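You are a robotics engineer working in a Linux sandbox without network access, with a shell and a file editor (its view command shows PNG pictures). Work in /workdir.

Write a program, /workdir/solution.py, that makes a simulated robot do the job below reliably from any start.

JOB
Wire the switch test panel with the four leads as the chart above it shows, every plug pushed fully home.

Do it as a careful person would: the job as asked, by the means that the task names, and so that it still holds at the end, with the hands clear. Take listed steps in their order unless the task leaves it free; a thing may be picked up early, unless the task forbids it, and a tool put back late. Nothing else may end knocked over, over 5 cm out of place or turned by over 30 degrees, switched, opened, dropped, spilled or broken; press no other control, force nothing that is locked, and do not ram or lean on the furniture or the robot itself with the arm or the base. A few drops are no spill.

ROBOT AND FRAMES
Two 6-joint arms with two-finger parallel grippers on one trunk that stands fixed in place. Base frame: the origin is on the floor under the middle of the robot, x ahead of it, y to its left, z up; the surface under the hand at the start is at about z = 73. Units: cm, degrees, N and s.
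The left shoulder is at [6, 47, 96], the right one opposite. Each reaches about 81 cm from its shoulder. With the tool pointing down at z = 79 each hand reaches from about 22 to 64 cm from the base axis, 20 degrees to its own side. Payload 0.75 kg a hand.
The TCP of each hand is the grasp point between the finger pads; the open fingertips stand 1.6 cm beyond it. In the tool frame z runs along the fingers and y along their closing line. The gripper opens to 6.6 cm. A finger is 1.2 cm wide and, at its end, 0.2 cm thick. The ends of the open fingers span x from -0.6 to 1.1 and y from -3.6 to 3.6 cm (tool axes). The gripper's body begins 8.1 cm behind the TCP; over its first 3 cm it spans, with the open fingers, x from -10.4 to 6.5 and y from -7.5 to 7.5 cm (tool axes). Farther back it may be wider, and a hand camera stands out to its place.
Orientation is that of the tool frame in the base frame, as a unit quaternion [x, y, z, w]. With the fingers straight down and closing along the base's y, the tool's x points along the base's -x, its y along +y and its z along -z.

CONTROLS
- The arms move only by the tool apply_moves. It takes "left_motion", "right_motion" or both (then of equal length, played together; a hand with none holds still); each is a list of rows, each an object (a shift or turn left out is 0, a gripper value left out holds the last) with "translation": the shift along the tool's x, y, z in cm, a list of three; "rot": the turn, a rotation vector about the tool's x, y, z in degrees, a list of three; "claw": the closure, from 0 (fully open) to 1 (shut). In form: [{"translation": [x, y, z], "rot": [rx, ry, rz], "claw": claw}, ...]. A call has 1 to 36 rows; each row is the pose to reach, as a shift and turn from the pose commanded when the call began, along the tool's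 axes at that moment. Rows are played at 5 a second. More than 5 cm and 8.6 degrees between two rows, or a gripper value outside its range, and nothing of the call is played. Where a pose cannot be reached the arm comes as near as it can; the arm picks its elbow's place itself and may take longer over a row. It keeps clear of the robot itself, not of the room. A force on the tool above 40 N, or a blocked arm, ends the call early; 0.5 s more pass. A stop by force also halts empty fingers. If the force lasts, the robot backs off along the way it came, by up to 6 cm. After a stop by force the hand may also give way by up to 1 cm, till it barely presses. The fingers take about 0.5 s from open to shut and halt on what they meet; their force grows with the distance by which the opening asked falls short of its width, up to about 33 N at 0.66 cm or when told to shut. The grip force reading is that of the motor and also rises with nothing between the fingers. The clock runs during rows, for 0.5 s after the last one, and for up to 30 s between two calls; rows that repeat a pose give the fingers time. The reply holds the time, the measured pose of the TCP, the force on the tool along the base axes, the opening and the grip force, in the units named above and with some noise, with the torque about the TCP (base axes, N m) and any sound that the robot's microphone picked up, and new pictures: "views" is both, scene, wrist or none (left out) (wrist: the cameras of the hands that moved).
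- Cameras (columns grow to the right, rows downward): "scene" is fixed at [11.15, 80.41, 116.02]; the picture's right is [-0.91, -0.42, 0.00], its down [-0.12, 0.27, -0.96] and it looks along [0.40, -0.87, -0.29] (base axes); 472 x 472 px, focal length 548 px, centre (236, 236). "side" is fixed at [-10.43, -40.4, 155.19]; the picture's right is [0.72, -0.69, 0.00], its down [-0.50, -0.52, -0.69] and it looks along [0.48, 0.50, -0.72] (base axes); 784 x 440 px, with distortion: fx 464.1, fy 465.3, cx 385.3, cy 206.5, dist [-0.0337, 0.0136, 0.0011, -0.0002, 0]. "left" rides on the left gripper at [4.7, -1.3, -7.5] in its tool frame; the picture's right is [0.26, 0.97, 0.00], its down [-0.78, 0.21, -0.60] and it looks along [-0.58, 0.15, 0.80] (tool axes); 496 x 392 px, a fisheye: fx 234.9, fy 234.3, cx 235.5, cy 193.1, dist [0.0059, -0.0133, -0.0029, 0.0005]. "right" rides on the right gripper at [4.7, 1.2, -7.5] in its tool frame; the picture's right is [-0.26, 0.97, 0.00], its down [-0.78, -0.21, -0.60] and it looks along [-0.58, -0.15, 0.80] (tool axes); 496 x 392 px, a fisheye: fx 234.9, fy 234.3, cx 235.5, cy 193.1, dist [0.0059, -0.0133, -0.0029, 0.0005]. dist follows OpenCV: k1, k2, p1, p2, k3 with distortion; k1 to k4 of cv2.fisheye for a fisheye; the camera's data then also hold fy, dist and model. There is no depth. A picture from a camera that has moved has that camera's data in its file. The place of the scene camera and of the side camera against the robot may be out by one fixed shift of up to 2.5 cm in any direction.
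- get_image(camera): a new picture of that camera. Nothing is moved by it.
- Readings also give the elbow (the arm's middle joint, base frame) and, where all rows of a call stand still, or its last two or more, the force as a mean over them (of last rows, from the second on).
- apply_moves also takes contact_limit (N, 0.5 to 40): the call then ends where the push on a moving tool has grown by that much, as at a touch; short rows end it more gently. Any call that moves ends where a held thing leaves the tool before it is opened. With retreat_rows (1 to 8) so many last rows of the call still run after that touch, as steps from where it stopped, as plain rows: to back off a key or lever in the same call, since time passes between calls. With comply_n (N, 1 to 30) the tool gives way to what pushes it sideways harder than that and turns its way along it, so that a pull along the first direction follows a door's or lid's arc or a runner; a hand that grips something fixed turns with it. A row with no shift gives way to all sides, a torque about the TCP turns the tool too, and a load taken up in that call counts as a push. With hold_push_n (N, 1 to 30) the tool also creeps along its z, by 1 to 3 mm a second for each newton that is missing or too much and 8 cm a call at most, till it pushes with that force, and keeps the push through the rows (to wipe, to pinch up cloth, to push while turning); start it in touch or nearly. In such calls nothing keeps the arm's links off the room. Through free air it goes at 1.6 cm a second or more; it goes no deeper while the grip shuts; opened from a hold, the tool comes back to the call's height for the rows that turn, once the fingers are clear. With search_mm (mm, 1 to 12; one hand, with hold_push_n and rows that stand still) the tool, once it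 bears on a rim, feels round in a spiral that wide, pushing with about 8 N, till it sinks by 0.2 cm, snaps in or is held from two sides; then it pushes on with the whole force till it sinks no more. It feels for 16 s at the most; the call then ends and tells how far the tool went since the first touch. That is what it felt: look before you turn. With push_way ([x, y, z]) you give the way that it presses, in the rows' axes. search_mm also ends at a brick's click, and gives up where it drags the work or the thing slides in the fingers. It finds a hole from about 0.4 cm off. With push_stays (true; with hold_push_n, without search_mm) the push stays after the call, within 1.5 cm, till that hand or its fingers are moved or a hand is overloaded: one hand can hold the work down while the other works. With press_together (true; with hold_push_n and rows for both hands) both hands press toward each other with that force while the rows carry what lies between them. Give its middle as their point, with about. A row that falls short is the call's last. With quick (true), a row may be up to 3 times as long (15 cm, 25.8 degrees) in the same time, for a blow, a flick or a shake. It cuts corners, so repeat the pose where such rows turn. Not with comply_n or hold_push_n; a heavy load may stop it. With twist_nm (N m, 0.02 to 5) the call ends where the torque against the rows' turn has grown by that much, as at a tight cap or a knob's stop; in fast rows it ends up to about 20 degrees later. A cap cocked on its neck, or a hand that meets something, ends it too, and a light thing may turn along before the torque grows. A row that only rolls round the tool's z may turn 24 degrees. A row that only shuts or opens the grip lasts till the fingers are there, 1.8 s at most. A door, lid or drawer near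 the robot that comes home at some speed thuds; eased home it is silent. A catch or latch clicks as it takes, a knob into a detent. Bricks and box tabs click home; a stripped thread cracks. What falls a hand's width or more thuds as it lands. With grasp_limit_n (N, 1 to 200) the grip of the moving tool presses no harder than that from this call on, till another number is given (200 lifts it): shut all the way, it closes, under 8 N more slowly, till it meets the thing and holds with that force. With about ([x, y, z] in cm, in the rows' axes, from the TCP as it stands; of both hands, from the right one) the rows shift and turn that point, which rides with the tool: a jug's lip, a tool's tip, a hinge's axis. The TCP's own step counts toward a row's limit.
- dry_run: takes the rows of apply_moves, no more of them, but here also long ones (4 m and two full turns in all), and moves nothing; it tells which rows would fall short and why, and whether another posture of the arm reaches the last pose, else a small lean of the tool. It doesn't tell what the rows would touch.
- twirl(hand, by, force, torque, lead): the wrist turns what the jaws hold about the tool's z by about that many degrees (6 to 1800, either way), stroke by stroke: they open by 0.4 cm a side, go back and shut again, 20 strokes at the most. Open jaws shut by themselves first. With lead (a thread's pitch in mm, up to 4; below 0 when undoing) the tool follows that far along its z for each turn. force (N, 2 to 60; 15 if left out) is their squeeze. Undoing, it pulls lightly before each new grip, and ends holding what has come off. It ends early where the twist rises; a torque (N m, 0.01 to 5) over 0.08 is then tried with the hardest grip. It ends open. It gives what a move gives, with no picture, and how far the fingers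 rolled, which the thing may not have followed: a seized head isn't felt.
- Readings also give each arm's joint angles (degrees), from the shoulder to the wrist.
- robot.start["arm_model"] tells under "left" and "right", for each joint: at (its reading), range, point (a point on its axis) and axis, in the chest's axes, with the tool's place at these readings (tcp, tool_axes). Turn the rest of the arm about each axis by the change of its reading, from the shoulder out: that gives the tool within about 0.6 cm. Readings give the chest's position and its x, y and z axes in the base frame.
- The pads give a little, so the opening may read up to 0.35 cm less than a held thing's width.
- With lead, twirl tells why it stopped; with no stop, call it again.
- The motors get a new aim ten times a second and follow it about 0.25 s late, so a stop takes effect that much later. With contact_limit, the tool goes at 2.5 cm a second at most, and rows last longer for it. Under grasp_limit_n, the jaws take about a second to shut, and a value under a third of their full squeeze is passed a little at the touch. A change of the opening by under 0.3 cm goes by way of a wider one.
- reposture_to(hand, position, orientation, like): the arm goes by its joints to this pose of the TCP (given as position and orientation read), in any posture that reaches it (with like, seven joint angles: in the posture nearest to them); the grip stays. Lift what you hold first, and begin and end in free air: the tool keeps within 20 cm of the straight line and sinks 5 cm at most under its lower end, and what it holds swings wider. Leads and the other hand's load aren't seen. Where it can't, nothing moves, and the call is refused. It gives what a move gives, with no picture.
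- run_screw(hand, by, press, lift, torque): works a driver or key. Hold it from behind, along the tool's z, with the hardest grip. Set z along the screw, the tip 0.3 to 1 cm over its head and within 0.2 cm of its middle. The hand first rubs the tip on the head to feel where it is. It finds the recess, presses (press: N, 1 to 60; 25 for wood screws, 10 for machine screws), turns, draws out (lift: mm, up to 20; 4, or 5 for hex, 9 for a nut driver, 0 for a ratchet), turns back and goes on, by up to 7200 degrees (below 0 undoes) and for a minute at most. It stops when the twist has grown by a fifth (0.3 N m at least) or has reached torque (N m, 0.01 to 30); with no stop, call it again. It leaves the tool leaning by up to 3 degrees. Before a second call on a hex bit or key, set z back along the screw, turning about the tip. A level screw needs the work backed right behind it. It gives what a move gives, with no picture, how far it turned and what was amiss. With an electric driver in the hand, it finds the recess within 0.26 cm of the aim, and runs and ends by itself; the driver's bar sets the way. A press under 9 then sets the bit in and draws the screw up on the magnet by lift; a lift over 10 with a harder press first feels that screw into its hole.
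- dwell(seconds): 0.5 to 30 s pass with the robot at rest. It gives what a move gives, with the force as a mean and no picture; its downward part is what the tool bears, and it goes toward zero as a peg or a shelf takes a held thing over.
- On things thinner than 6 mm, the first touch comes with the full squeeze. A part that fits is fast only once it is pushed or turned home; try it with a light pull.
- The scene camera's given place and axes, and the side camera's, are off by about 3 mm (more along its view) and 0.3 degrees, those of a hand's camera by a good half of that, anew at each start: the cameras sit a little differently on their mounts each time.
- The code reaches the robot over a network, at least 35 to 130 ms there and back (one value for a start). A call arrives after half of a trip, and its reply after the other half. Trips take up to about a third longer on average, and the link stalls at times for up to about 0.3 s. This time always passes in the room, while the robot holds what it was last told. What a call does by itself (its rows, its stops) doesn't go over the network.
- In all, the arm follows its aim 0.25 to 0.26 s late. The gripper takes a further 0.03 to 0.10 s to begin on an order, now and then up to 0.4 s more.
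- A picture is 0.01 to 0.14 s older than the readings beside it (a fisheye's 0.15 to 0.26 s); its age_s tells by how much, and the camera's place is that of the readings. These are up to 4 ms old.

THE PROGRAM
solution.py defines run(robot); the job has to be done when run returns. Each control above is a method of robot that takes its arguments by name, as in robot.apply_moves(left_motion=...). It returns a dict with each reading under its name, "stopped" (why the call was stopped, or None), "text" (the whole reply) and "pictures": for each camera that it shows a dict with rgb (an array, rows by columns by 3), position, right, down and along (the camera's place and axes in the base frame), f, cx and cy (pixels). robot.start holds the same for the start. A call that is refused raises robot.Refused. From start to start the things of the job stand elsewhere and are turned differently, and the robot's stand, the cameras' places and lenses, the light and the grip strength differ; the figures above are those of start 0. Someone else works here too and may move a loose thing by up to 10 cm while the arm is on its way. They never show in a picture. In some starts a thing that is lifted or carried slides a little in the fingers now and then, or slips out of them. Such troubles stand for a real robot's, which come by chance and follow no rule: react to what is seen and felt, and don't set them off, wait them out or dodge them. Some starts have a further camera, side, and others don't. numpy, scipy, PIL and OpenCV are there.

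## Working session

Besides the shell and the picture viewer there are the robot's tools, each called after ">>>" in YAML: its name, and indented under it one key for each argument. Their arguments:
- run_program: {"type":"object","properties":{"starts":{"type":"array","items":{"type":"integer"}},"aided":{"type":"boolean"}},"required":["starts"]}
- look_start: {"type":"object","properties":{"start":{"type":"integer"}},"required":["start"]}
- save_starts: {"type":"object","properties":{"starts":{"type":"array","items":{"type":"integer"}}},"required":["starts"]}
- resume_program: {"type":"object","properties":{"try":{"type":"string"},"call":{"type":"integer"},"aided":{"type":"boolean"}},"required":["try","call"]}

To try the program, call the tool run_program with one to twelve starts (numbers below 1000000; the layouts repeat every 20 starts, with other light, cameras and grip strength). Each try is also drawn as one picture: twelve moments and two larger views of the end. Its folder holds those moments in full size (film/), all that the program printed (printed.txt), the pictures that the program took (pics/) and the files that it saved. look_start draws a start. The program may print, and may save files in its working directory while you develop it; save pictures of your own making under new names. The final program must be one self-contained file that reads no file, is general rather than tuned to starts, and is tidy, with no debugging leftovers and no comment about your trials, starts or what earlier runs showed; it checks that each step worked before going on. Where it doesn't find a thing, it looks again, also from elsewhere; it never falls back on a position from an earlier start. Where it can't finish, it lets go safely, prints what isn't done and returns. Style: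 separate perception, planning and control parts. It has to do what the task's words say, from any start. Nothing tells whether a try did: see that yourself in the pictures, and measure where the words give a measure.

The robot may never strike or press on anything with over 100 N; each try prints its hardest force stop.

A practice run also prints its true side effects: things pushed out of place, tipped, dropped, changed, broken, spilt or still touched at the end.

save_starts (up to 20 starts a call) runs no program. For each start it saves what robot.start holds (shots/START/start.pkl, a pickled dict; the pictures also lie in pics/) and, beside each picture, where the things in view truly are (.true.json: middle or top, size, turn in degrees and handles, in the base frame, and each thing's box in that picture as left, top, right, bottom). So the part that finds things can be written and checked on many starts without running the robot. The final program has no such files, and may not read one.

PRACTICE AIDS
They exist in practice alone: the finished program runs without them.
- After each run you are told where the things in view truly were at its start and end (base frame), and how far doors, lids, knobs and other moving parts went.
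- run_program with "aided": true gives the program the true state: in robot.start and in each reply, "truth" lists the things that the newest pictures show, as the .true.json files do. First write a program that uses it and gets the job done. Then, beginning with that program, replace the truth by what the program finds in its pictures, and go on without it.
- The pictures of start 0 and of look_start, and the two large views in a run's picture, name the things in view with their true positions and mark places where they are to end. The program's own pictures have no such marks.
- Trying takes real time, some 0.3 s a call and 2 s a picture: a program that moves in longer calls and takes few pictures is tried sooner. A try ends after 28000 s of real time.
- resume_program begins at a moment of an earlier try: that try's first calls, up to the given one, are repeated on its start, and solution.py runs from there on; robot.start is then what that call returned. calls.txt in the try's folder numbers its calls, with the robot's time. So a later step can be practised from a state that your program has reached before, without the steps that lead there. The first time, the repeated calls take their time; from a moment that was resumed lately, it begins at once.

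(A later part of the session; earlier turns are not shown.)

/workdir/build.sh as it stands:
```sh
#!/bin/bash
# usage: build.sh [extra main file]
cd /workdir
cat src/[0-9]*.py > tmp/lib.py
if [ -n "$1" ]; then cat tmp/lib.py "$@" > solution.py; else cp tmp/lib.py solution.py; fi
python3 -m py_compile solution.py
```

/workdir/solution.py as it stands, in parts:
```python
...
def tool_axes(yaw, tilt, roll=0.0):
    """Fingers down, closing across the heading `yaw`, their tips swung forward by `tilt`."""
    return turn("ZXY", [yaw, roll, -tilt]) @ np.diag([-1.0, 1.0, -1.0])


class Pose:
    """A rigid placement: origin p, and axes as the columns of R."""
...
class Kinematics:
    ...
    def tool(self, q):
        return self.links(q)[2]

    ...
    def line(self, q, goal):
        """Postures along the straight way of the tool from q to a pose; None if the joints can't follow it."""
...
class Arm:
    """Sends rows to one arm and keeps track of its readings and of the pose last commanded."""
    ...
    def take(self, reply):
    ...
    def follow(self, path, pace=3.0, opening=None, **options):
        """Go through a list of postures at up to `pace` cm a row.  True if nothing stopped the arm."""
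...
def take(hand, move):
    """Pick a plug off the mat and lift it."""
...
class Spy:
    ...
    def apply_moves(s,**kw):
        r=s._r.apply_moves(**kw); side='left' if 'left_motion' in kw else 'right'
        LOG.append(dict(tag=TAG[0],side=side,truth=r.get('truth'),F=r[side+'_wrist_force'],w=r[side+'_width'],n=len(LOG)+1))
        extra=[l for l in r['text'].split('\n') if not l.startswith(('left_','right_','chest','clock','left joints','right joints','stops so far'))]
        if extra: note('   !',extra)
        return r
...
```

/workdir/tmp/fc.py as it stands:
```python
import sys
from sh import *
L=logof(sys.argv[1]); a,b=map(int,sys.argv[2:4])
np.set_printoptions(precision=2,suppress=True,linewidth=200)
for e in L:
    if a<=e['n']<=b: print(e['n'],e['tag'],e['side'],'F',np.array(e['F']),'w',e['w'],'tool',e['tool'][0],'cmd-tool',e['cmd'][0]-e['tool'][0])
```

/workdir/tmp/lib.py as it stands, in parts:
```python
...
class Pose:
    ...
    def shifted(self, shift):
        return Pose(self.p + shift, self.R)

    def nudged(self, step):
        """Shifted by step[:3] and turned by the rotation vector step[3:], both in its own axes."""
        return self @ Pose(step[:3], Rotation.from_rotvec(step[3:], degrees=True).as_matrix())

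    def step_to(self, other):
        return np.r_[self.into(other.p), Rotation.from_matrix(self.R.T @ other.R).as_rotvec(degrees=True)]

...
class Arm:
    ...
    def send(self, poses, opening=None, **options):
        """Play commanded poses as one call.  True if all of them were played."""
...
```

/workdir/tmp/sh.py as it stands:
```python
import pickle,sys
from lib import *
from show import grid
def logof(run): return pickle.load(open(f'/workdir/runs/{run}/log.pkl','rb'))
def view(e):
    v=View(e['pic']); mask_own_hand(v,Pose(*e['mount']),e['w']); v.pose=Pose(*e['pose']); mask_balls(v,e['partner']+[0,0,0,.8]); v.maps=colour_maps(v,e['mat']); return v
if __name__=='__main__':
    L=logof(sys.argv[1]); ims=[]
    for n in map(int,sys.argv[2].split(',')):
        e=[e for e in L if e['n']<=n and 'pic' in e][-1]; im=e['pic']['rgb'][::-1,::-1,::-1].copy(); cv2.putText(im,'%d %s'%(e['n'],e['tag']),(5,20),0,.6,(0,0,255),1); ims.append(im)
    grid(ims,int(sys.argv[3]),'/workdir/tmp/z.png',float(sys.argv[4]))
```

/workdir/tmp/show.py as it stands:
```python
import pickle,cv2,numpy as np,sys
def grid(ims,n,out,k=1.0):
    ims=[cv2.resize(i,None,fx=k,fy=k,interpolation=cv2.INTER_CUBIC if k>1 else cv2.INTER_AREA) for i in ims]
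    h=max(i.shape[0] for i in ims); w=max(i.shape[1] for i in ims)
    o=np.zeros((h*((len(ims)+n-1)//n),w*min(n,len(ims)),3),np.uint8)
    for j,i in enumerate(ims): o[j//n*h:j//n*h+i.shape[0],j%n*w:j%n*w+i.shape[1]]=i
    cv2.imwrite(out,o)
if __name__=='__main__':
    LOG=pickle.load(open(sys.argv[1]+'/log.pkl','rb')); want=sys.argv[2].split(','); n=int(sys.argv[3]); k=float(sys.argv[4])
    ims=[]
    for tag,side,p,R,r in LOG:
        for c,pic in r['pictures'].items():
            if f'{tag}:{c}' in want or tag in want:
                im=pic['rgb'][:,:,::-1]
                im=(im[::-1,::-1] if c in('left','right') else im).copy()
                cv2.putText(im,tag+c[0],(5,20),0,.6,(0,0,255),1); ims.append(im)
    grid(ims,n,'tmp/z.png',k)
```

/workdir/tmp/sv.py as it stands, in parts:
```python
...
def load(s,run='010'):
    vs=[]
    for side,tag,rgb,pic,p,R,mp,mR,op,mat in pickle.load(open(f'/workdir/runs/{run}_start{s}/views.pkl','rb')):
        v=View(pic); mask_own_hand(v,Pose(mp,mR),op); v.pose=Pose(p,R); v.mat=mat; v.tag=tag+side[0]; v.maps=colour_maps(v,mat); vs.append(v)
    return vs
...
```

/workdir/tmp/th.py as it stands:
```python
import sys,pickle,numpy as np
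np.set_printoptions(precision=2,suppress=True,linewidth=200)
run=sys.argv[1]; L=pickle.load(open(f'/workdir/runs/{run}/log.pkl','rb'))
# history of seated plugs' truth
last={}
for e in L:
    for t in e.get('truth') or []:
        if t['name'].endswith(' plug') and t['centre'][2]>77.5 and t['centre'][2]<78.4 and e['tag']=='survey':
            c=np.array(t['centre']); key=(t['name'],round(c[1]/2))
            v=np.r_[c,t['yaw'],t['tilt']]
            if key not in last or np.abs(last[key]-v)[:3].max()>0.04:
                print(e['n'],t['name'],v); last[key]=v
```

```bash
cd /workdir/tmp && python fc.py 018_start66 588 642; python th.py 018_start66; python sh.py 018_start66 590,617 2 1.6
```

```text
588 again left F [  8.4 -10.8  -6.2] w 2.66 tool [44.33  7.21 84.97] cmd-tool [-0.02 -0.14  1.05]
589 again left F [ 7.4 -5.7  1.4] w 6.63 tool [26.67 35.77 99.4 ] cmd-tool [-0.09 -0.11 -0.09]
590 again right F [ -8.3 -15.5   2.8] w 2.59 tool [43.67 -2.45 84.34] cmd-tool [0.17 0.08 0.26]
591 again right F [ -7.9 -10.8   3.5] w 2.59 tool [47.62 -2.78 79.29] cmd-tool [0.2  0.03 0.09]
592 again right F [ 0.5 -0.4  3.6] w 2.59 tool [47.65 -2.89 79.13] cmd-tool [-0.33 -0.19 -0.36]
593 again right F [ -9.5 -15.9   3.3] w 2.59 tool [47.67 -2.79 79.27] cmd-tool [-0.13  0.21  0.14]
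594 again right F [1.3 3.9 3.4] w 2.59 tool [47.58 -2.86 79.08] cmd-tool [-0.4  -0.11 -0.24]
595 again right F [ -8.6 -15.8   3.6] w 2.59 tool [47.6  -2.64 79.17] cmd-tool [-0.19  0.11  0.25]
596 again right F [-2.  -1.8  4.5] w 1.25 tool [47.62 -2.68 79.13] cmd-tool [-0.21  0.15  0.29]
597 again right F [-17.1 -23.    7.7] w 1.25 tool [47.64 -2.66 79.1 ] cmd-tool [0.34 0.01 0.29]
598 again right F [-18.5 -22.1   6.8] w 1.25 tool [47.64 -2.66 79.1 ] cmd-tool [ 0.71 -0.16  0.54]
599 again right F [-14.4 -10.3   5.8] w 1.25 tool [47.65 -2.66 79.1 ] cmd-tool [ 1.09 -0.35  0.8 ]
600 again right F [-17.6  -7.9   6.6] w 1.25 tool [47.66 -2.65 79.1 ] cmd-tool [ 1.47 -0.53  1.12]
601 again right F [-21.  -15.9   3.1] w 1.24 tool [47.66 -2.67 79.12] cmd-tool [ 1.85 -0.68  1.41]
602 again right F [-20.5  -9.9   3.8] w 1.24 tool [47.67 -2.67 79.12] cmd-tool [ 2.22 -0.89  1.67]
603 again right F [-25.9 -12.8   4.5] w 1.24 tool [47.68 -2.67 79.12] cmd-tool [ 2.56 -1.09  1.86]
604 again right F [-33.5 -21.    5. ] w 1.22 tool [47.69 -2.66 79.12] cmd-tool [ 2.9  -1.31  2.06]
605 again right F [-5.3 -8.8  0.8] w 1.22 tool [47.65 -2.67 79.13] cmd-tool [ 2.96 -1.29  2.08]
606 again right F [-10.4 -12.5   2.1] w 1.22 tool [47.66 -2.67 79.13] cmd-tool [ 3.28 -1.55  2.27]
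607 again right F [-6.6 -1.8  0.9] w 1.22 tool [47.66 -2.67 79.14] cmd-tool [ 3.63 -1.77  2.45]
608 again right F [-4.6  6.5 -0.6] w 1.22 tool [47.67 -2.67 79.14] cmd-tool [ 3.98 -2.01  2.65]
609 again right F [-7.8  3.   0.6] w 1.22 tool [47.67 -2.67 79.14] cmd-tool [ 4.14 -2.11  2.73]
610 again right F [-7.9  2.1  0. ] w 1.22 tool [47.67 -2.67 79.14] cmd-tool [ 4.14 -2.12  2.73]
611 again right F [-7.6  1.3  0.8] w 1.21 tool [47.67 -2.68 79.14] cmd-tool [ 4.14 -2.11  2.73]
612 again right F [-8.   2.3  0.3] w 1.21 tool [47.67 -2.68 79.14] cmd-tool [ 4.13 -2.09  2.73]
613 again right F [-8.5  2.8  0.4] w 1.21 tool [47.67 -2.68 79.14] cmd-tool [ 4.13 -2.08  2.74]
614 again right F [13.  -3.2  0.3] w 1.2 tool [47.48 -2.69 79.06] cmd-tool [0.42 0.21 1.49]
615 again right F [ 4.7 -0.2  0.8] w 2.64 tool [45.83 -1.76 78.63] cmd-tool [ 2.07 -0.72  1.92]
616 again right F [ 9.3 14.5 -5.5] w 2.61 tool [41.68 -1.63 83.8 ] cmd-tool [ 2.41 -1.01  3.31]
617 again right F [ 8.6 15.1 -4.3] w 2.61 tool [41.48 -6.84 84.05] cmd-tool [ 2.73 -1.26  2.91]
618 again right F [-7.4 -9.7  5.5] w 2.61 tool [45.82 -7.92 78.39] cmd-tool [ 3.07 -1.25  1.18]
619 again right F [ -8.7 -10.2   5.4] w 2.61 tool [47.4  -8.4  78.93] cmd-tool [ 2.96 -1.34  1.31]
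620 again right F [-1.1 -3.7 -6.2] w 2.59 tool [47.04 -7.62 79.21] cmd-tool [ 2.98 -0.58  3.99]
621 again right F [10.4 13.5 -7.1] w 2.6 tool [47.5  -8.7  78.94] cmd-tool [ 2.9  -1.15  3.41]
622 again right F [ -8.5 -13.2   4. ] w 2.6 tool [46.88 -7.74 79.03] cmd-tool [ 2.79 -1.3   1.28]
623 again right F [-10.9 -14.4   7.6] w 1.2 tool [46.97 -8.14 78.86] cmd-tool [ 2.7  -0.9   1.45]
624 again right F [ -9.7 -13.9   8.3] w 1.19 tool [46.98 -8.17 78.81] cmd-tool [ 2.6  -0.94  1.09]
625 again right F [-12.7 -15.6   6.4] w 1.19 tool [46.99 -8.15 78.83] cmd-tool [ 2.97 -1.04  1.54]
626 again right F [-14.3 -12.5   6.2] w 1.19 tool [46.99 -8.15 78.83] cmd-tool [ 3.33 -1.08  2.02]
627 again right F [-20.  -17.7   5.2] w 1.19 tool [47.   -8.14 78.83] cmd-tool [ 3.68 -1.14  2.5 ]
628 again right F [-20.2 -13.6   3.3] w 1.19 tool [47.01 -8.15 78.83] cmd-tool [ 4.05 -1.21  2.97]
629 again right F [-24.1 -16.5   2. ] w 1.19 tool [47.01 -8.14 78.84] cmd-tool [ 4.41 -1.29  3.45]
630 again right F [-30.6 -20.3   2.6] w 1.19 tool [47.02 -8.13 78.85] cmd-tool [ 4.75 -1.37  3.92]
631 again right F [-31.8 -22.3   1. ] w 1.19 tool [47.02 -8.12 78.88] cmd-tool [ 4.78 -1.31  4.07]
632 again right F [-30.2 -20.2   0. ] w 1.19 tool [47.02 -8.11 78.9 ] cmd-tool [ 4.78 -1.27  4.12]
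633 again right F [-30.1 -19.4   1.7] w 1.19 tool [47.03 -8.1  78.91] cmd-tool [ 4.77 -1.28  4.1 ]
634 again right F [-31.4 -21.3   2.9] w 1.19 tool [47.04 -8.09 78.92] cmd-tool [ 4.77 -1.29  4.09]
635 again right F [-32.  -21.1   0.8] w 1.19 tool [47.04 -8.08 78.93] cmd-tool [ 4.78 -1.3   4.09]
636 again right F [-25.8 -14.8   1.8] w 1.19 tool [47.04 -8.08 78.93] cmd-tool [ 4.78 -1.3   4.09]
637 again right F [-23.9  -5.9   1.8] w 1.19 tool [47.07 -8.09 78.95] cmd-tool [ 5.07 -1.51  4.26]
638 again right F [-25.   -5.4   2.2] w 1.19 tool [47.07 -8.09 78.95] cmd-tool [ 5.31 -1.71  4.46]
639 again right F [-29.1  -6.6   0.8] w 1.19 tool [47.07 -8.09 78.95] cmd-tool [ 5.59 -1.92  4.64]
640 again right F [16.9 12.7 -3.6] w 1.18 tool [46.97 -8.16 78.99] cmd-tool [ 2.04 -0.71  1.83]
641 again right F [ 3.7  3.1 -2.9] w 2.6 tool [46.01 -7.71 78.62] cmd-tool [ 3.   -1.16  2.2 ]
642 again right F [ 9.7 12.3 -5.8] w 2.6 tool [43.21 -7.63 84.62] cmd-tool [ 2.35 -1.35  2.86]
71 red plug [ 48.6  17.5  78.  -91.   90. ]
117 red plug [ 48.6  27.   78.  -90.   91. ]
211 blue plug [ 48.6   6.4  78.  -88.   90. ]
264 blue plug [ 48.6  -8.   78.  -90.   89. ]
343 red plug [ 48.6  27.   77.9 -90.   92. ]
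343 yellow plug [ 48.6  12.   77.9 -89.   92. ]
358 yellow plug [ 48.6  12.   78.  -90.   91. ]
358 blue plug [ 48.6   6.5  78.  -89.   90. ]
396 yellow plug [ 48.6  -2.5  78.  -89.   91. ]
448 black plug [ 48.6 -23.   78.  -90.   89. ]
494 black plug [ 48.6 -13.5  78.  -90.   89. ]
669 red plug [ 48.6  27.   78.  -90.   90. ]
669 yellow plug [ 48.4  -2.5  78.  -91.   90. ]
669 blue plug [ 48.6  -7.9  78.  -92.   91. ]
```

View /workdir/tmp/z.png

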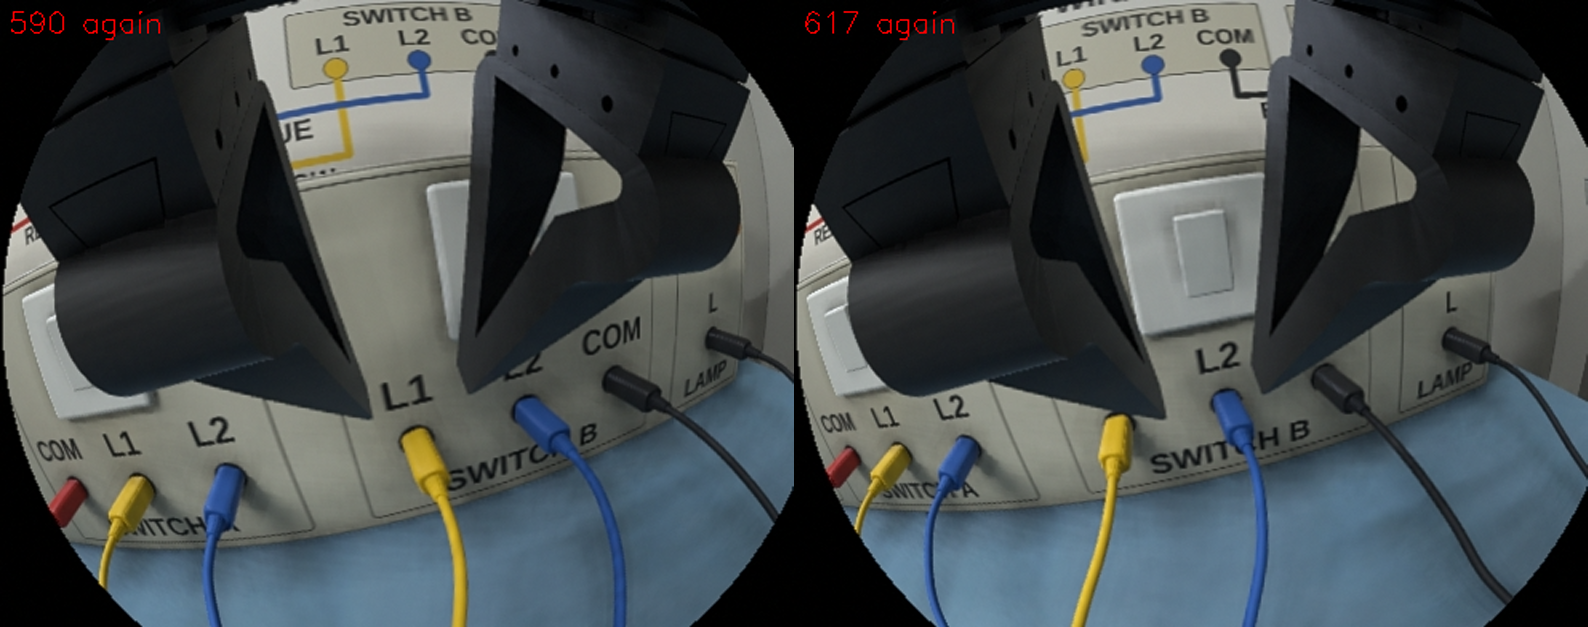

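```bash
cd /workdir/runs/018_start66 && ls; sed -n '602,608p' calls.txt | cut -c1-600; cat printed.txt | tail -20; head -3 calls.txt | cut -c1-400
```

```text
calls.txt
film
film.png
log.pkl
notes.txt
pics
printed.txt
solution.py
602 1200.8 s apply_moves
603 1201.6 s apply_moves
604 1202.4 s apply_moves
605 1203.7 s apply_moves
606 1204.5 s apply_moves
607 1205.3 s apply_moves
608 1206.2 s apply_moves
Trying again: the left arm didn't get there (out of reach).
All four leads are plugged in as the chart shows.
1 2.3 s apply_moves
2 6.8 s apply_moves
3 12.2 s apply_moves
```

```bash
cd /workdir/tmp && cat > drift.py <<'E'
import sys,pickle,glob,numpy as np
np.set_printoptions(precision=1,suppress=True,linewidth=200)
for run in sorted(glob.glob('/workdir/runs/01[6-9]*')+glob.glob('/workdir/runs/0[2-9]*')):
    try: L=pickle.load(open(run+'/log.pkl','rb'))
    except Exception as e: continue
    out=[]
    for side in('left','right'):
        d=[(e['n'],e['cmd'][0]-e['tool'][0]) for e in L if e['side']==side and e['tag']=='survey' and 'cmd' in e]
        m=max(d,key=lambda t:np.linalg.norm(t[1]))
        out.append((side,m[0],m[1]))
    # sudden drops of force in pushes
    drops=[]
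    for a,b in zip(L,L[1:]):
        if a['tag'] in('in','again') and b['tag']==a['tag'] and a['side']==b['side'] and a['F'][0]<-24 and b['F'][0]-a['F'][0]>18 and b['cmd'][0][0]-b['tool'][0][0]>a['cmd'][0][0]-a['tool'][0][0]-0.15 and b['w']<1.5:
            drops.append((b['n'],a['F'][0],b['F'][0]))
    print(run[14:],out,drops)
E
python drift.py
```

```text
016_start48 [('left', 199, array([-0.1, -0.2,  1.7])), ('right', 649, array([-0. ,  0.4,  1.3]))] []
016_start50 [('left', 29, array([ 0.2, -0.3,  1. ])), ('right', 280, array([-0. ,  0.1,  1.4]))] []
016_start56 [('left', 211, array([-0. , -0.3,  1. ])), ('right', 18, array([0. , 0.4, 1.6]))] []
016_start61 [('left', 227, array([ 0.1, -0.2,  1.7])), ('right', 280, array([-0.1,  0.3,  1. ]))] []
017_start40 [('left', 320, array([ 0.2, -0.2,  1.4])), ('right', 556, array([-0.1,  0.6,  1.9]))] []
017_start42 [('left', 458, array([ 0.1, -0.3,  1. ])), ('right', 513, array([-0. ,  0.4,  1.3]))] []
017_start47 [('left', 395, array([ 0. , -0.4,  1.1])), ('right', 691, array([0. , 0.5, 2. ]))] []
017_start49 [('left', 570, array([ 0.1, -0.3,  1.3])), ('right', 18, array([-0.2,  0.3,  1.3]))] []
017_start52 [('left', 223, array([-0. , -0.2,  1.4])), ('right', 500, array([-0. ,  0.1,  1.8]))] []
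017_start53 [('left', 146, array([-0. , -0.4, -1.7])), ('right', 494, array([-0.1,  0. ,  1.7]))] []
017_start63 [('left', 180, array([-0. , -0.3,  1. ])), ('right', 473, array([0.1, 0.1, 2. ]))] []
017_start71 [('left', 34, array([-0.1, -0.2,  1.3])), ('right', 368, array([-0.2,  0.3,  1.3]))] []
018_start45 [('left', 296, array([-0.1, -0.1,  1.4])), ('right', 67, array([-0.1,  0.4,  1.4]))] []
018_start54 [('left', 681, array([ 0. , -0.4,  1.3])), ('right', 507, array([0. , 0.2, 1.4]))] [(602, -28.3, -9.9)]
018_start55 [('left', 699, array([-0. ,  0.1, -1.8])), ('right', 745, array([0.1, 0.1, 2.1]))] []
018_start57 [('left', 255, array([ 0.2, -0.3,  1.4])), ('right', 48, array([-0.1,  0.3,  1.1]))] []
018_start58 [('left', 87, array([-0. , -0.4,  0.8])), ('right', 153, array([-0.1,  0.3,  1.5]))] []
018_start59 [('left', 361, array([-0.1, -0.4,  1. ])), ('right', 9, array([-0. , -0.1,  1.2]))] []
018_start60 [('left', 135, array([ 0.1, -0.4,  1.2])), ('right', 18, array([-0. ,  0.3,  1.4]))] []
018_start64 [('left', 467, array([-0.3, -0.3, -1.2])), ('right', 571, array([0. , 0.3, 1.8]))] []
018_start66 [('left', 304, array([-0.1, -0.2,  1.6])), ('right', 670, array([ 1.7, -1.1,  0.9]))] [(605, -33.5, -5.3)]
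018_start67 [('left', 543, array([ 0.1, -0. ,  1.4])), ('right', 370, array([ 2.7, -1.3,  1.8]))] [(104, -33.6, -11.9)]
018_start69 [('left', 319, array([ 0. , -0.3,  1.6])), ('right', 436, array([-0.1,  0.4,  1.5]))] []
018_start73 [('left', 335, array([-0.1, -0.2,  1.3])), ('right', 473, array([-0.1,  0.1,  1.7]))] []
```

```bash
cd /workdir && grep -rh "stops so far" runs/*/printed.txt runs/*/notes.txt 2>/dev/null | sort | uniq -c | sort -rn | head -20; grep -rl "stops so far" runs/ | head; sed -n '100,108p' runs/018_start67/calls.txt; sed -n '599,604p' runs/018_start54/calls.txt; cd tmp; python fc.py 018_start67 95 112; python fc.py 018_start54 596 606;  grep -n -B2 -A3 "^\[10[3-9]\]" ../runs/018_start67/notes.txt | cut -c1-400
```

```text
      1 p6 left cmd [38.  11.  78.5] err [0.13 0.33 0.88] [-0.13 -0.49  0.69] F [-3.8, 11.0, 3.6] w 3.04 0.1 [ 61.8  33.5 107.  113.7 -38.9 -63.8]  ['stops so far: 1, the hardest at 40 N']
      1 p5 left cmd [42.  26.  78.5] err [0.07 0.17 0.99] [-0.1  -0.6   0.94] F [-1.1, 1.0, 3.3] w 3.04 0.0 [ 42.3  23.2 129.2  81.1 -26.6 -44.6]  ['stops so far: 1, the hardest at 40 N']
      1 p4 left cmd [41.66 30.62 79.3 ] err [-0.12  0.18  0.01] [0.05 0.38 0.89] F [8.1, -5.6, -8.9] w 3.04 0.2 [ 41.1  23.2 129.   98.8 -34.4 -46.6]  ['stops so far: 1, the hardest at 40 N']
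      1 p3 left cmd [43.55 31.27 74.3 ] err [-0.05 -0.04  0.67] [-0.29 -0.15  0.37] F [1.0, 1.3, 1.2] w 2.97 0.0 [ 38.2  32.5 125.8  85.7 -32.9 -34.6] stopped in row 1 (left hand): the force on the tool passed its limit at 40 N (the readings are from after the stop); the commanded pose is now the measured one ['stops so far: 1, the hardest at 40 N', 'stopped in row 1 (left hand): the force on the tool passed its limit at 40 N (the readings are from after the stop); the commanded pose is now the measured one']
      1 obs right cmd [38. -8. 82.] err [-0.14 -0.45  0.09] [-0.52  0.4  -0.26] F [-7.8, -8.2, 4.3] w 6.62 0.0 [ 50.6  25.5 111.5  -3.7   8.6   4.4]  ['stops so far: 1, the hardest at 40 N']
runs/015_start51/solution.py
runs/010_start25/solution.py
runs/005_start13/solution.py
runs/005_start13/log.pkl
runs/013_start31/solution.py
runs/016_start61/solution.py
runs/018_start58/solution.py
runs/018_start73/solution.py
runs/018_start55/solution.py
runs/018_start45/solution.py
100 222.8 s apply_moves
101 223.6 s apply_moves
102 224.4 s apply_moves
103 225.2 s apply_moves
104 226.5 s apply_moves
105 227.2 s apply_moves
106 228.0 s apply_moves
107 228.8 s apply_moves
108 229.6 s apply_moves
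599 1224.3 s apply_moves
600 1225.1 s apply_moves
601 1225.9 s apply_moves
602 1226.7 s apply_moves
603 1227.5 s apply_moves
604 1228.3 s apply_moves
95 in right F [-18.1 -16.7   3.9] w 1.21 tool [52.98  4.87 79.31] cmd-tool [ 1.43 -1.09  0.26]
96 in right F [-19.5 -19.1   5.7] w 1.21 tool [53.3   4.93 79.29] cmd-tool [ 1.27 -1.    0.11]
97 in right F [-19.8 -21.3   6. ] w 1.2 tool [53.4   5.03 79.17] cmd-tool [ 1.3  -0.93  0.04]
98 in right F [-14.7  -7.8   2.2] w 1.2 tool [53.46  5.05 79.16] cmd-tool [ 1.92 -1.33  0.69]
99 in right F [-27.1 -20.9   2.8] w 1.2 tool [53.51  5.08 79.18] cmd-tool [ 2.49 -1.65  1.31]
100 in right F [-25.4 -17.2   2.7] w 1.2 tool [53.52  5.06 79.22] cmd-tool [ 2.9  -1.9   1.61]
101 in right F [-26.7 -12.8   1.2] w 1.2 tool [53.56  5.07 79.24] cmd-tool [ 3.54 -2.53  1.82]
102 in right F [-24.1  -5.5   1.4] w 1.21 tool [53.71  5.08 79.27] cmd-tool [ 3.98 -3.14  1.82]
103 in right F [-33.6 -21.8   1.9] w 1.21 tool [53.88  5.02 79.34] cmd-tool [ 3.98 -3.13  1.73]
104 in right F [-11.9 -16.8   3.4] w 1.19 tool [53.85  4.93 79.35] cmd-tool [ 4.05 -3.04  1.42]
105 in right F [-16.4 -19.6   3.4] w 1.19 tool [53.86  4.95 79.35] cmd-tool [ 4.41 -3.51  1.33]
106 in right F [-12.3  -9.8   4.6] w 1.19 tool [53.85  4.96 79.33] cmd-tool [ 4.77 -3.9   1.28]
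107 in right F [-7.8 -2.   3.1] w 1.19 tool [53.86  4.99 79.3 ] cmd-tool [ 5.19 -4.34  1.45]
108 in right F [-20.1 -15.1   2.7] w 1.19 tool [53.89  5.   79.29] cmd-tool [ 5.57 -4.72  1.64]
109 in right F [-19.8 -12.4   3.9] w 1.19 tool [53.89  5.   79.27] cmd-tool [ 5.94 -5.03  1.81]
110 in right F [-14.8  -3.    2. ] w 1.19 tool [53.89  5.   79.26] cmd-tool [ 6.01 -5.09  1.85]
111 in right F [-14.4  -4.1   2.6] w 1.19 tool [53.89  5.   79.26] cmd-tool [ 6.   -5.09  1.85]
112 in right F [-15.   -3.8   1.7] w 1.19 tool [53.89  5.   79.25] cmd-tool [ 6.   -5.09  1.86]
596 again right F [-4.4 -4.5 -0.8] w 1.25 tool [52.21 -1.91 79.67] cmd-tool [0.4  0.34 2.86]
597 again right F [-12.1 -14.3   4.5] w 1.24 tool [52.21 -1.86 79.62] cmd-tool [ 0.14 -0.2   0.15]
598 again right F [-16.  -15.2   4.6] w 1.24 tool [52.23 -1.88 79.61] cmd-tool [ 0.55 -0.44  0.45]
599 again right F [-17.6 -15.1   2.3] w 1.24 tool [52.23 -1.88 79.61] cmd-tool [ 0.99 -0.65  0.89]
600 again right F [-19.1 -14.5   1.1] w 1.2 tool [52.25 -1.89 79.65] cmd-tool [ 1.41 -0.84  1.32]
601 again right F [-28.3 -21.7   1.6] w 1.2 tool [52.27 -1.89 79.64] cmd-tool [ 1.77 -1.05  1.64]
602 again right F [-9.9  4.6  1. ] w 1.2 tool [52.28 -1.87 79.63] cmd-tool [ 1.83 -1.02  1.85]
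603 again right F [-22.1 -10.5   1.8] w 1.19 tool [52.28 -1.88 79.62] cmd-tool [ 2.24 -1.2   2.3 ]
604 again right F [-23.3  -8.4   0.2] w 1.19 tool [52.29 -1.88 79.62] cmd-tool [ 2.66 -1.4   2.82]
605 again right F [-31.8 -15.8  -1.7] w 1.19 tool [52.3  -1.89 79.63] cmd-tool [ 3.07 -1.58  3.32]
606 again right F [-1.  -2.3 -0.9] w 1.18 tool [52.27 -1.84 79.64] cmd-tool [0. 0. 0.]
```

```bash
cd /workdir && cp solution.py tmp/solution_018.py && cat > tmp/exp_stop.py <<'E'


def run(robot):
    arm = Arm(robot, "right")
    path = arm.kinematics.line(arm.q, Pose([30.0, -34.0, 77.0], tool_axes(0.0, 0.0)))
    arm.follow(path, opening=0.0)
    print(arm.reply["text"]); print(list(arm.reply.keys()))
    last = arm.reply["clock"]
    for k in range(150):
        F = np.linalg.norm(arm.reply["right_wrist_force"])
        dz = -0.4 if F < 25 else -0.15 if F < 35 else -0.03
        r = robot.apply_moves(right_motion=[{"translation": [0, 0, -dz], "rot": [0, 0, 0]}])
        arm.take(r)
        F2 = np.linalg.norm(r["right_wrist_force"])
        extra = [l[:90] for l in r["text"].split("\n") if not l.startswith(("left_", "right_", "chest", "clock", "left joints", "right joints"))]
        if F2 > 34 or F > 34: print(k, "dt %.1f" % (r["clock"] - last), "z %.2f" % arm.tool.p[2], "F %.1f" % F2, bool(r["stopped"]), extra)
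        if F - F2 > 15 and not r["stopped"]: print(r["text"])
        last = r["clock"]
E
./build.sh tmp/exp_stop.py
```

```text
(no output)
```

>>> run_program:
  starts: [66]
  aided: true

```text
start 66: the program ran to its end; ended at 137 s after 151 calls; force stops 33, the hardest at 45 N; side effects: blue lead is still touched; picture: runs/019_start66/film.png
truly, at the start (base frame, cm): red test lead middle [33.4, -6.4, 73.3]; red plug middle [44.1, -6.2, 73.6], turned -107.0 degrees; red plug middle [42.1, -12.7, 73.6], turned -107.0 degrees; yellow test lead middle [25.7, 32.6, 73.3]; yellow plug middle [36.2, 30.3, 73.6], turned -121.0 degrees; yellow plug middle [32.7, 24.5, 73.6], turned -121.0 degrees; blue test lead middle [27.0, -28.3, 73.3]; blue plug middle [35.5, -21.7, 73.6], turned -71.0 degrees; blue plug middle [37.8, -28.1, 73.6], turned -71.0 degrees; black test lead middle [25.6, 3.4, 73.3]; black plug middle [34.1, 10.1, 73.6], turned -70.0 degrees; black plug middle [36.4, 3.7, 73.6], turned -70.0 degrees
truly, at the end (base frame, cm): red test lead middle [33.4, -6.4, 73.3]; red plug middle [44.1, -6.2, 73.6], turned -107.0 degrees; red plug middle [42.1, -12.7, 73.6], turned -107.0 degrees; yellow test lead middle [25.7, 32.6, 73.3]; yellow plug middle [36.2, 30.3, 73.6], turned -121.0 degrees; yellow plug middle [32.7, 24.5, 73.6], turned -121.0 degrees; blue test lead middle [27.0, -28.2, 73.4]; blue plug middle [35.5, -21.7, 73.6], turned -71.0 degrees; blue plug middle [37.8, -28.1, 73.7], turned -71.0 degrees; black test lead middle [25.6, 3.4, 73.3]; black plug middle [34.1, 10.1, 73.6], turned -70.0 degrees; black plug middle [36.4, 3.7, 73.6], turned -70.0 degrees
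52]
left_orientation: [0.002, 1.0, 0.005, -0.002]
left_wrist_force: [0.1, 0.1, -0.3]
left_torque: [0.02, -0.04, -0.03]
left_width: 6.6
left_gripper_force: 0.0
left_joint angles: [50.3, 7.6, 0.0, 81.3, -0.2, 91.7, 50.1]
left_elbow: [12.4, 39.3, 124.67]
right_position: [31.01, -35.75, 67.47]
right_orientation: [-0.006, 0.999, 0.02, 0.045]
right_wrist_force: [-2.1, -0.8, 5.7]
right_torque: [0.32, -0.19, -0.03]
right_width: 0.01
right_gripper_force: 0.1
right_joint angles: [24.3, 35.0, 0.0, 138.5, -0.9, 0.8, 24.4]
right_elbow: [26.0, -37.99, 117.15]
right joints allow a turn about the tool's z of: [230.0, -290.0]
chest position: [-0.02, -0.01, 95.99]
chest axes: [[1.0, 0.0, 0.0002], [0.0, 1.0, 0.0], [-0.0002, 0.0, 1.0]]
stops so far: 18, the hardest at 45 N
107 dt 0.8 z 67.43 F 36.2 False ['stops so far: 19, the hardest at 45 N']
108 dt 1.1 z 67.43 F 2.7 True ['stops so far: 20, the hardest at 45 N', 'stopped in row 1 (right hand): the force on the tool passed its limit at 40 N (the reading']
117 dt 0.8 z 65.89 F 38.5 False ['stops so far: 21, the hardest at 45 N']
118 dt 0.9 z 65.89 F 39.2 False ['stops so far: 21, the hardest at 45 N']
119 dt 0.9 z 65.92 F 8.6 True ['stops so far: 22, the hardest at 45 N', 'stopped in row 1 (right hand): the force on the tool passed its limit at 40 N (the reading']
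121 dt 0.8 z 65.90 F 37.4 False ['stops so far: 22, the hardest at 45 N']
122 dt 0.8 z 65.90 F 38.3 False ['stops so far: 22, the hardest at 45 N']
123 dt 1.1 z 65.92 F 7.2 True ['stops so far: 23, the hardest at 45 N', 'stopped in row 1 (right hand): the force on the tool passed its limit at 40 N (the reading']
131 dt 0.8 z 65.90 F 40.1 False ['stops so far: 26, the hardest at 45 N']
132 dt 0.9 z 65.91 F 8.5 True ['stops so far: 27, the hardest at 45 N', 'stopped in row 1 (right hand): the force on the tool passed its limit at 40 N (the reading']
142 dt 0.8 z 65.90 F 35.9 False ['stops so far: 31, the hardest at 45 N']
143 dt 1.1 z 65.92 F 9.1 True ['stops so far: 32, the hardest at 45 N', 'stopped in row 1 (right hand): the force on the tool passed its limit at 40 N (the reading']
145 dt 0.8 z 65.90 F 37.4 False ['stops so far: 32, the hardest at 45 N']
146 dt 0.8 z 65.90 F 39.3 False ['stops so far: 32, the hardest at 45 N']
147 dt 1.0 z 65.91 F 9.0 True ['stops so far: 33, the hardest at 45 N', 'stopped in row 1 (right hand): the force on the tool passed its limit at 40 N (the reading']
149 dt 0.8 z 65.90 F 38.2 False ['stops so far: 33, the hardest at 45 N']
```

```bash
cd /workdir && grep -E "^[0-9]+ dt|stops so far" runs/019_start66/printed.txt | cut -c1-150 | head -90
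```

```text
15 dt 0.8 z 72.58 F 35.5 False ['stops so far: 1, the hardest at 45 N']
16 dt 0.8 z 72.20 F 21.8 False ['stops so far: 1, the hardest at 45 N']
19 dt 0.9 z 71.71 F 34.0 False ['stops so far: 1, the hardest at 45 N']
20 dt 0.8 z 71.60 F 35.0 False ['stops so far: 1, the hardest at 45 N']
21 dt 0.9 z 71.44 F 37.2 False ['stops so far: 1, the hardest at 45 N']
22 dt 0.8 z 71.43 F 37.6 False ['stops so far: 1, the hardest at 45 N']
23 dt 0.8 z 71.42 F 36.5 False ['stops so far: 1, the hardest at 45 N']
24 dt 0.8 z 71.42 F 33.6 False ['stops so far: 1, the hardest at 45 N']
30 dt 0.8 z 70.52 F 36.0 False ['stops so far: 2, the hardest at 45 N']
31 dt 0.8 z 70.49 F 32.5 False ['stops so far: 2, the hardest at 45 N']
32 dt 1.0 z 70.41 F 35.8 False ['stops so far: 2, the hardest at 45 N']
33 dt 0.7 z 70.40 F 34.1 False ['stops so far: 2, the hardest at 45 N']
34 dt 0.9 z 70.39 F 39.6 False ['stops so far: 2, the hardest at 45 N']
35 dt 0.7 z 70.37 F 38.3 False ['stops so far: 2, the hardest at 45 N']
36 dt 0.9 z 70.36 F 37.8 False ['stops so far: 2, the hardest at 45 N']
37 dt 0.8 z 70.30 F 37.4 False ['stops so far: 2, the hardest at 45 N']
38 dt 0.8 z 70.28 F 37.4 False ['stops so far: 2, the hardest at 45 N']
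39 dt 1.1 z 70.27 F 4.3 True ['stops so far: 3, the hardest at 45 N', 'stopped in row 1 (right hand): the force on the tool passed its limit at 40 N (
46 dt 0.8 z 69.40 F 38.7 False ['stops so far: 4, the hardest at 45 N']
47 dt 0.9 z 69.41 F 10.1 True ['stops so far: 5, the hardest at 45 N', 'stopped in row 1 (right hand): the force on the tool passed its limit at 40 N 
49 dt 0.8 z 69.38 F 38.5 False ['stops so far: 5, the hardest at 45 N']
50 dt 0.9 z 69.41 F 11.2 True ['stops so far: 6, the hardest at 45 N', 'stopped in row 1 (right hand): the force on the tool passed its limit at 42 N 
52 dt 0.9 z 69.39 F 34.5 False ['stops so far: 6, the hardest at 45 N']
53 dt 1.0 z 69.41 F 10.5 True ['stops so far: 7, the hardest at 45 N', 'stopped in row 1 (right hand): the force on the tool passed its limit at 45 N 
56 dt 0.8 z 69.39 F 35.3 False ['stops so far: 7, the hardest at 45 N']
57 dt 0.8 z 69.39 F 36.7 False ['stops so far: 7, the hardest at 45 N']
58 dt 1.2 z 69.42 F 8.9 True ['stops so far: 8, the hardest at 45 N', 'stopped in row 1 (right hand): the force on the tool passed its limit at 40 N (
60 dt 0.8 z 69.35 F 37.5 False ['stops so far: 8, the hardest at 45 N']
61 dt 0.8 z 68.83 F 11.8 False ['stops so far: 8, the hardest at 45 N']
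stops so far: 8, the hardest at 45 N
65 dt 0.8 z 67.62 F 35.3 False ['stops so far: 8, the hardest at 45 N']
66 dt 1.3 z 67.63 F 8.7 True ['stops so far: 9, the hardest at 45 N', 'stopped in row 1 (right hand): the force on the tool passed its limit at 40 N (
68 dt 0.8 z 67.59 F 37.2 False ['stops so far: 9, the hardest at 45 N']
69 dt 0.8 z 67.59 F 39.5 False ['stops so far: 9, the hardest at 45 N']
70 dt 1.1 z 67.61 F 9.6 True ['stops so far: 10, the hardest at 45 N', 'stopped in row 1 (right hand): the force on the tool passed its limit at 40 N 
72 dt 0.8 z 67.58 F 35.5 False ['stops so far: 10, the hardest at 45 N']
73 dt 1.2 z 67.61 F 9.1 True ['stops so far: 11, the hardest at 45 N', 'stopped in row 1 (right hand): the force on the tool passed its limit at 40 N 
76 dt 0.9 z 67.57 F 36.7 False ['stops so far: 11, the hardest at 45 N']
77 dt 0.8 z 67.56 F 36.9 False ['stops so far: 11, the hardest at 45 N']
78 dt 0.8 z 67.56 F 39.0 False ['stops so far: 11, the hardest at 45 N']
79 dt 0.8 z 67.56 F 37.0 False ['stops so far: 11, the hardest at 45 N']
80 dt 1.2 z 67.58 F 8.5 True ['stops so far: 12, the hardest at 45 N', 'stopped in row 1 (right hand): the force on the tool passed its limit at 40 N 
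85 dt 0.8 z 67.54 F 37.4 False ['stops so far: 13, the hardest at 45 N']
86 dt 0.9 z 67.54 F 37.6 False ['stops so far: 13, the hardest at 45 N']
87 dt 0.8 z 67.54 F 39.2 False ['stops so far: 13, the hardest at 45 N']
88 dt 1.1 z 67.56 F 7.8 True ['stops so far: 14, the hardest at 45 N', 'stopped in row 1 (right hand): the force on the tool passed its limit at 40 N 
92 dt 0.8 z 67.50 F 37.3 False ['stops so far: 15, the hardest at 45 N']
93 dt 0.8 z 67.50 F 36.1 False ['stops so far: 15, the hardest at 45 N']
94 dt 1.1 z 67.52 F 11.7 True ['stops so far: 16, the hardest at 45 N', 'stopped in row 1 (right hand): the force on the tool passed its limit at 41 N
98 dt 0.8 z 67.46 F 39.5 False ['stops so far: 17, the hardest at 45 N']
99 dt 1.0 z 67.48 F 9.1 True ['stops so far: 18, the hardest at 45 N', 'stopped in row 1 (right hand): the force on the tool passed its limit at 41 N 
101 dt 0.8 z 67.46 F 34.2 False ['stops so far: 18, the hardest at 45 N']
102 dt 0.8 z 67.45 F 39.8 False ['stops so far: 18, the hardest at 45 N']
103 dt 1.3 z 67.47 F 6.1 False ['stops so far: 18, the hardest at 45 N']
stops so far: 18, the hardest at 45 N
107 dt 0.8 z 67.43 F 36.2 False ['stops so far: 19, the hardest at 45 N']
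108 dt 1.1 z 67.43 F 2.7 True ['stops so far: 20, the hardest at 45 N', 'stopped in row 1 (right hand): the force on the tool passed its limit at 40 N
117 dt 0.8 z 65.89 F 38.5 False ['stops so far: 21, the hardest at 45 N']
118 dt 0.9 z 65.89 F 39.2 False ['stops so far: 21, the hardest at 45 N']
119 dt 0.9 z 65.92 F 8.6 True ['stops so far: 22, the hardest at 45 N', 'stopped in row 1 (right hand): the force on the tool passed its limit at 40 N
121 dt 0.8 z 65.90 F 37.4 False ['stops so far: 22, the hardest at 45 N']
122 dt 0.8 z 65.90 F 38.3 False ['stops so far: 22, the hardest at 45 N']
123 dt 1.1 z 65.92 F 7.2 True ['stops so far: 23, the hardest at 45 N', 'stopped in row 1 (right hand): the force on the tool passed its limit at 40 N
131 dt 0.8 z 65.90 F 40.1 False ['stops so far: 26, the hardest at 45 N']
132 dt 0.9 z 65.91 F 8.5 True ['stops so far: 27, the hardest at 45 N', 'stopped in row 1 (right hand): the force on the tool passed its limit at 40 N
142 dt 0.8 z 65.90 F 35.9 False ['stops so far: 31, the hardest at 45 N']
143 dt 1.1 z 65.92 F 9.1 True ['stops so far: 32, the hardest at 45 N', 'stopped in row 1 (right hand): the force on the tool passed its limit at 40 N
145 dt 0.8 z 65.90 F 37.4 False ['stops so far: 32, the hardest at 45 N']
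146 dt 0.8 z 65.90 F 39.3 False ['stops so far: 32, the hardest at 45 N']
147 dt 1.0 z 65.91 F 9.0 True ['stops so far: 33, the hardest at 45 N', 'stopped in row 1 (right hand): the force on the tool passed its limit at 40 N
149 dt 0.8 z 65.90 F 38.2 False ['stops so far: 33, the hardest at 45 N']
```

```bash
cd /workdir && cat > tmp/exp_stop.py <<'E'


def run(robot):
    arm = Arm(robot, "right")
    np.set_printoptions(precision=2, suppress=True)
    path = arm.kinematics.line(arm.q, Pose([40.0, -30.0, 77.0], tool_axes(0.0, 20.0)))
    arm.follow(path, opening=0.0)
    def show(name, r, last):
        extra = [l[:200] for l in r["text"].split("\n") if not l.startswith(("left_", "right_", "chest", "clock", "left joints", "right joints", "stops so"))]
        print(name, "dt %.1f" % (r["clock"] - last), np.array(r["right_position"]), np.array(r["right_wrist_force"]), extra)
    def press(most):
        for k in range(40):
            arm.send([arm.command.shifted([0, 0, -0.3])])
            if np.linalg.norm(arm.reply["right_wrist_force"]) > most: break
        show("pressed", arm.reply, arm.reply["clock"]); print("  lag", arm.command.p - arm.tool.p)
    def lift():
        arm.send([arm.command.shifted([0, 0, 3.0])] * 3); show(" lifted", arm.reply, arm.reply["clock"]); print("  lag", arm.command.p - arm.tool.p)
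    for trial in range(2):
        press(28)
        last = arm.reply["clock"]
        try:
            r = robot.reposture_to(hand="right", position=arm.reply["right_position"], orientation=arm.reply["right_orientation"], like=arm.reply["right_joint angles"])
            arm.command = arm.tool; arm.take(r); show("repost", r, last)
        except robot.Refused as e: print("refused", e)
        lift()
    for limit in (0.5, 2.0, 5.0):
        press(28)
        last = arm.reply["clock"]
        arm.send([arm.command.shifted([0, 0, 0.5 * k]) for k in range(1, 9)], contact_limit=limit); show("back %s" % limit, arm.reply, last)
        lift()
    for limit in (0.5, 2.0):
        press(28)
        last = arm.reply["clock"]
        arm.send([arm.command.shifted([0, 0, -0.3 * k]) for k in range(1, 6)], contact_limit=limit); show("fwd %s" % limit, arm.reply, last)
        lift()
    press(28)
    last = arm.reply["clock"]
    arm.send([arm.command] * 2, comply_n=1.0); show("comply", arm.reply, last)
    lift()
E
./build.sh tmp/exp_stop.py
```

```text
(no output)
```

>>> run_program:
  starts: [66]
  aided: true

```text
start 66: the program ran to its end; ended at 111 s after 124 calls; force stops 2, the hardest at 43 N; side effects: none; picture: runs/020_start66/film.png
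truly, at the start (base frame, cm): red test lead middle [33.4, -6.4, 73.3]; red plug middle [44.1, -6.2, 73.6], turned -107.0 degrees; red plug middle [42.1, -12.7, 73.6], turned -107.0 degrees; yellow test lead middle [25.7, 32.6, 73.3]; yellow plug middle [36.2, 30.3, 73.6], turned -121.0 degrees; yellow plug middle [32.7, 24.5, 73.6], turned -121.0 degrees; blue test lead middle [27.0, -28.3, 73.3]; blue plug middle [35.5, -21.7, 73.6], turned -71.0 degrees; blue plug middle [37.8, -28.1, 73.6], turned -71.0 degrees; black test lead middle [25.6, 3.4, 73.3]; black plug middle [34.1, 10.1, 73.6], turned -70.0 degrees; black plug middle [36.4, 3.7, 73.6], turned -70.0 degrees
truly, at the end (base frame, cm): red test lead middle [33.4, -6.4, 73.3]; red plug middle [44.1, -6.2, 73.6], turned -107.0 degrees; red plug middle [42.1, -12.7, 73.6], turned -107.0 degrees; yellow test lead middle [25.7, 32.6, 73.3]; yellow plug middle [36.2, 30.3, 73.6], turned -121.0 degrees; yellow plug middle [32.7, 24.5, 73.6], turned -121.0 degrees; blue test lead middle [27.0, -28.3, 73.3]; blue plug middle [35.5, -21.7, 73.6], turned -71.0 degrees; blue plug middle [37.8, -28.1, 73.6], turned -71.0 degrees; black test lead middle [25.6, 3.4, 73.3]; black plug middle [34.1, 10.1, 73.6], turned -70.0 degrees; black plug middle [36.4, 3.7, 73.6], turned -70.0 degrees
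.8  32.5] []
  lag [ 0.12  0.18 -0.59]
repost dt 0.7 [ 39.69 -30.21  74.85] [-4.1 -3.3  4.9] ['stopped (right hand): the force on the tool passed its limit at 43 N (the readings are from after the stop); the commanded pose is now the measured one']
 lifted dt 0.0 [ 39.34 -30.03  77.02] [ 7.2  3.  -9.5] []
  lag [ 0.35 -0.04  0.76]
pressed dt 0.0 [ 39.81 -30.01  74.77] [-19.7  -5.7  30.5] []
  lag [-0.12 -0.06 -1.19]
back 0.5 dt 0.9 [ 39.77 -30.01  74.81] [1.4 0.4 3.5] ["stopped in row 2 (right hand): the force on the tool changed by as much as was asked; the commanded pose now lies on the row's line, as far along as the tool got"]
 lifted dt 0.0 [ 39.38 -30.15  76.96] [ 6.2  1.9 -9.5] []
  lag [0.39 0.14 0.85]
pressed dt 0.0 [ 39.79 -30.02  74.76] [-19.5  -5.9  30.2] []
  lag [-0.02  0.01 -1.15]
back 2.0 dt 1.1 [ 39.75 -30.06  74.81] [1.9 2.1 1.1] ["stopped in row 2 (right hand): the force on the tool changed by as much as was asked; the commanded pose now lies on the row's line, as far along as the tool got"]
 lifted dt 0.0 [ 39.28 -30.24  76.79] [ 5.3  3.1 -8.3] []
  lag [0.47 0.18 1.02]
pressed dt 0.0 [ 39.74 -30.14  74.75] [-22.4  -6.9  33.1] []
  lag [ 0.01  0.08 -1.14]
back 5.0 dt 1.6 [ 39.63 -30.24  74.92] [0.6 0.3 1.7] ["stopped in row 5 (right hand): the force on the tool changed by as much as was asked; the commanded pose now lies on the row's line, as far along as the tool got"]
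 lifted dt 0.0 [ 39.35 -30.28  77.  ] [ 5.4  3.1 -9.9] []
  lag [0.28 0.04 0.92]
pressed dt 0.0 [ 40.05 -30.03  74.8 ] [-19.1  -5.8  27.9] []
  lag [-0.27 -0.09 -1.18]
fwd 0.5 dt 1.0 [ 40.01 -30.02  74.82] [-2.3 -0.9  6.2] ["stopped in row 2 (right hand): the force on the tool changed by as much as was asked; the commanded pose now lies on the row's line, as far along as the tool got"]
 lifted dt 0.0 [ 39.78 -30.09  76.81] [ 6.   3.2 -9.5] []
  lag [0.23 0.07 1.01]
pressed dt 0.0 [ 40.2  -29.98  74.77] [-18.4  -9.   25.1] []
  lag [-0.19 -0.04 -0.85]
fwd 2.0 dt 1.0 [ 40.19 -29.99  74.81] [-0.1 -0.5  2. ] ["stopped in row 2 (right hand): the force on the tool changed by as much as was asked; the commanded pose now lies on the row's line, as far along as the tool got"]
 lifted dt 0.0 [ 39.85 -30.02  76.76] [  5.5   4.6 -10.2] []
  lag [0.34 0.03 1.05]
pressed dt 0.0 [ 40.35 -29.93  74.79] [-18.2  -5.2  26.4] []
  lag [-0.16 -0.06 -0.88]
comply dt 1.0 [ 40.14 -29.96  74.83] [ 4.9 -0.4  2.2] []
 lifted dt 0.0 [ 39.71 -30.15  76.8 ] [ 6.1  3.3 -9.5] []
  lag [0.48 0.16 0.11]
```

```bash
cd /workdir && cat > tmp/exp_stop.py <<'E'


def run(robot):
    arm = Arm(robot, "right")
    np.set_printoptions(precision=2, suppress=True)
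    path = arm.kinematics.line(arm.q, Pose([40.0, -30.0, 77.0], tool_axes(0.0, 20.0)))
    arm.follow(path, opening=0.0)
    top = arm.command
    def show(name, r, last):
        extra = [l[:60] for l in r["text"].split("\n") if not l.startswith(("left_", "right_", "chest", "clock", "left joints", "right joints", "stops so"))]
        print(name, "dt %.1f" % (r["clock"] - last), np.array(r["right_position"]), np.array(r["right_wrist_force"]), extra)
    def press(most, step):
        for k in range(60):
            touching = arm.tool.p[2] < 74.95
            arm.send([arm.command.shifted([0, 0, -step if touching else -0.3]).nudged(np.array([0, 0, 0, 0.0, -1.0, 1.0]) * step * touching * 2)])
            if np.linalg.norm(arm.reply["right_wrist_force"]) > most or arm.reply["stopped"]: break
        show("pressed", arm.reply, arm.reply["clock"]); print("  lag", arm.tool.step_to(arm.command))
    def lift():
        arm.send([top.shifted([0, 0, 2.0])] * 3); arm.send([top] * 3); print("  free lag", arm.tool.step_to(arm.command))
    lift()
    for most, step in ((28, 0.2), (33, 0.2), (39.5, 0.1), (39.5, 0.05), (39.5, 0.05), (39.5, 0.05)):
        press(most, step)
        last = arm.reply["clock"]
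        arm.send([arm.tool], contact_limit=0.5); show("back", arm.reply, last)
        lift()
E
./build.sh tmp/exp_stop.py; cd tmp; python sh.py 018_start55 280,317,333,367,382,412,447,451,453,465,490,750 4 0.95
```

```text
(no output)
```

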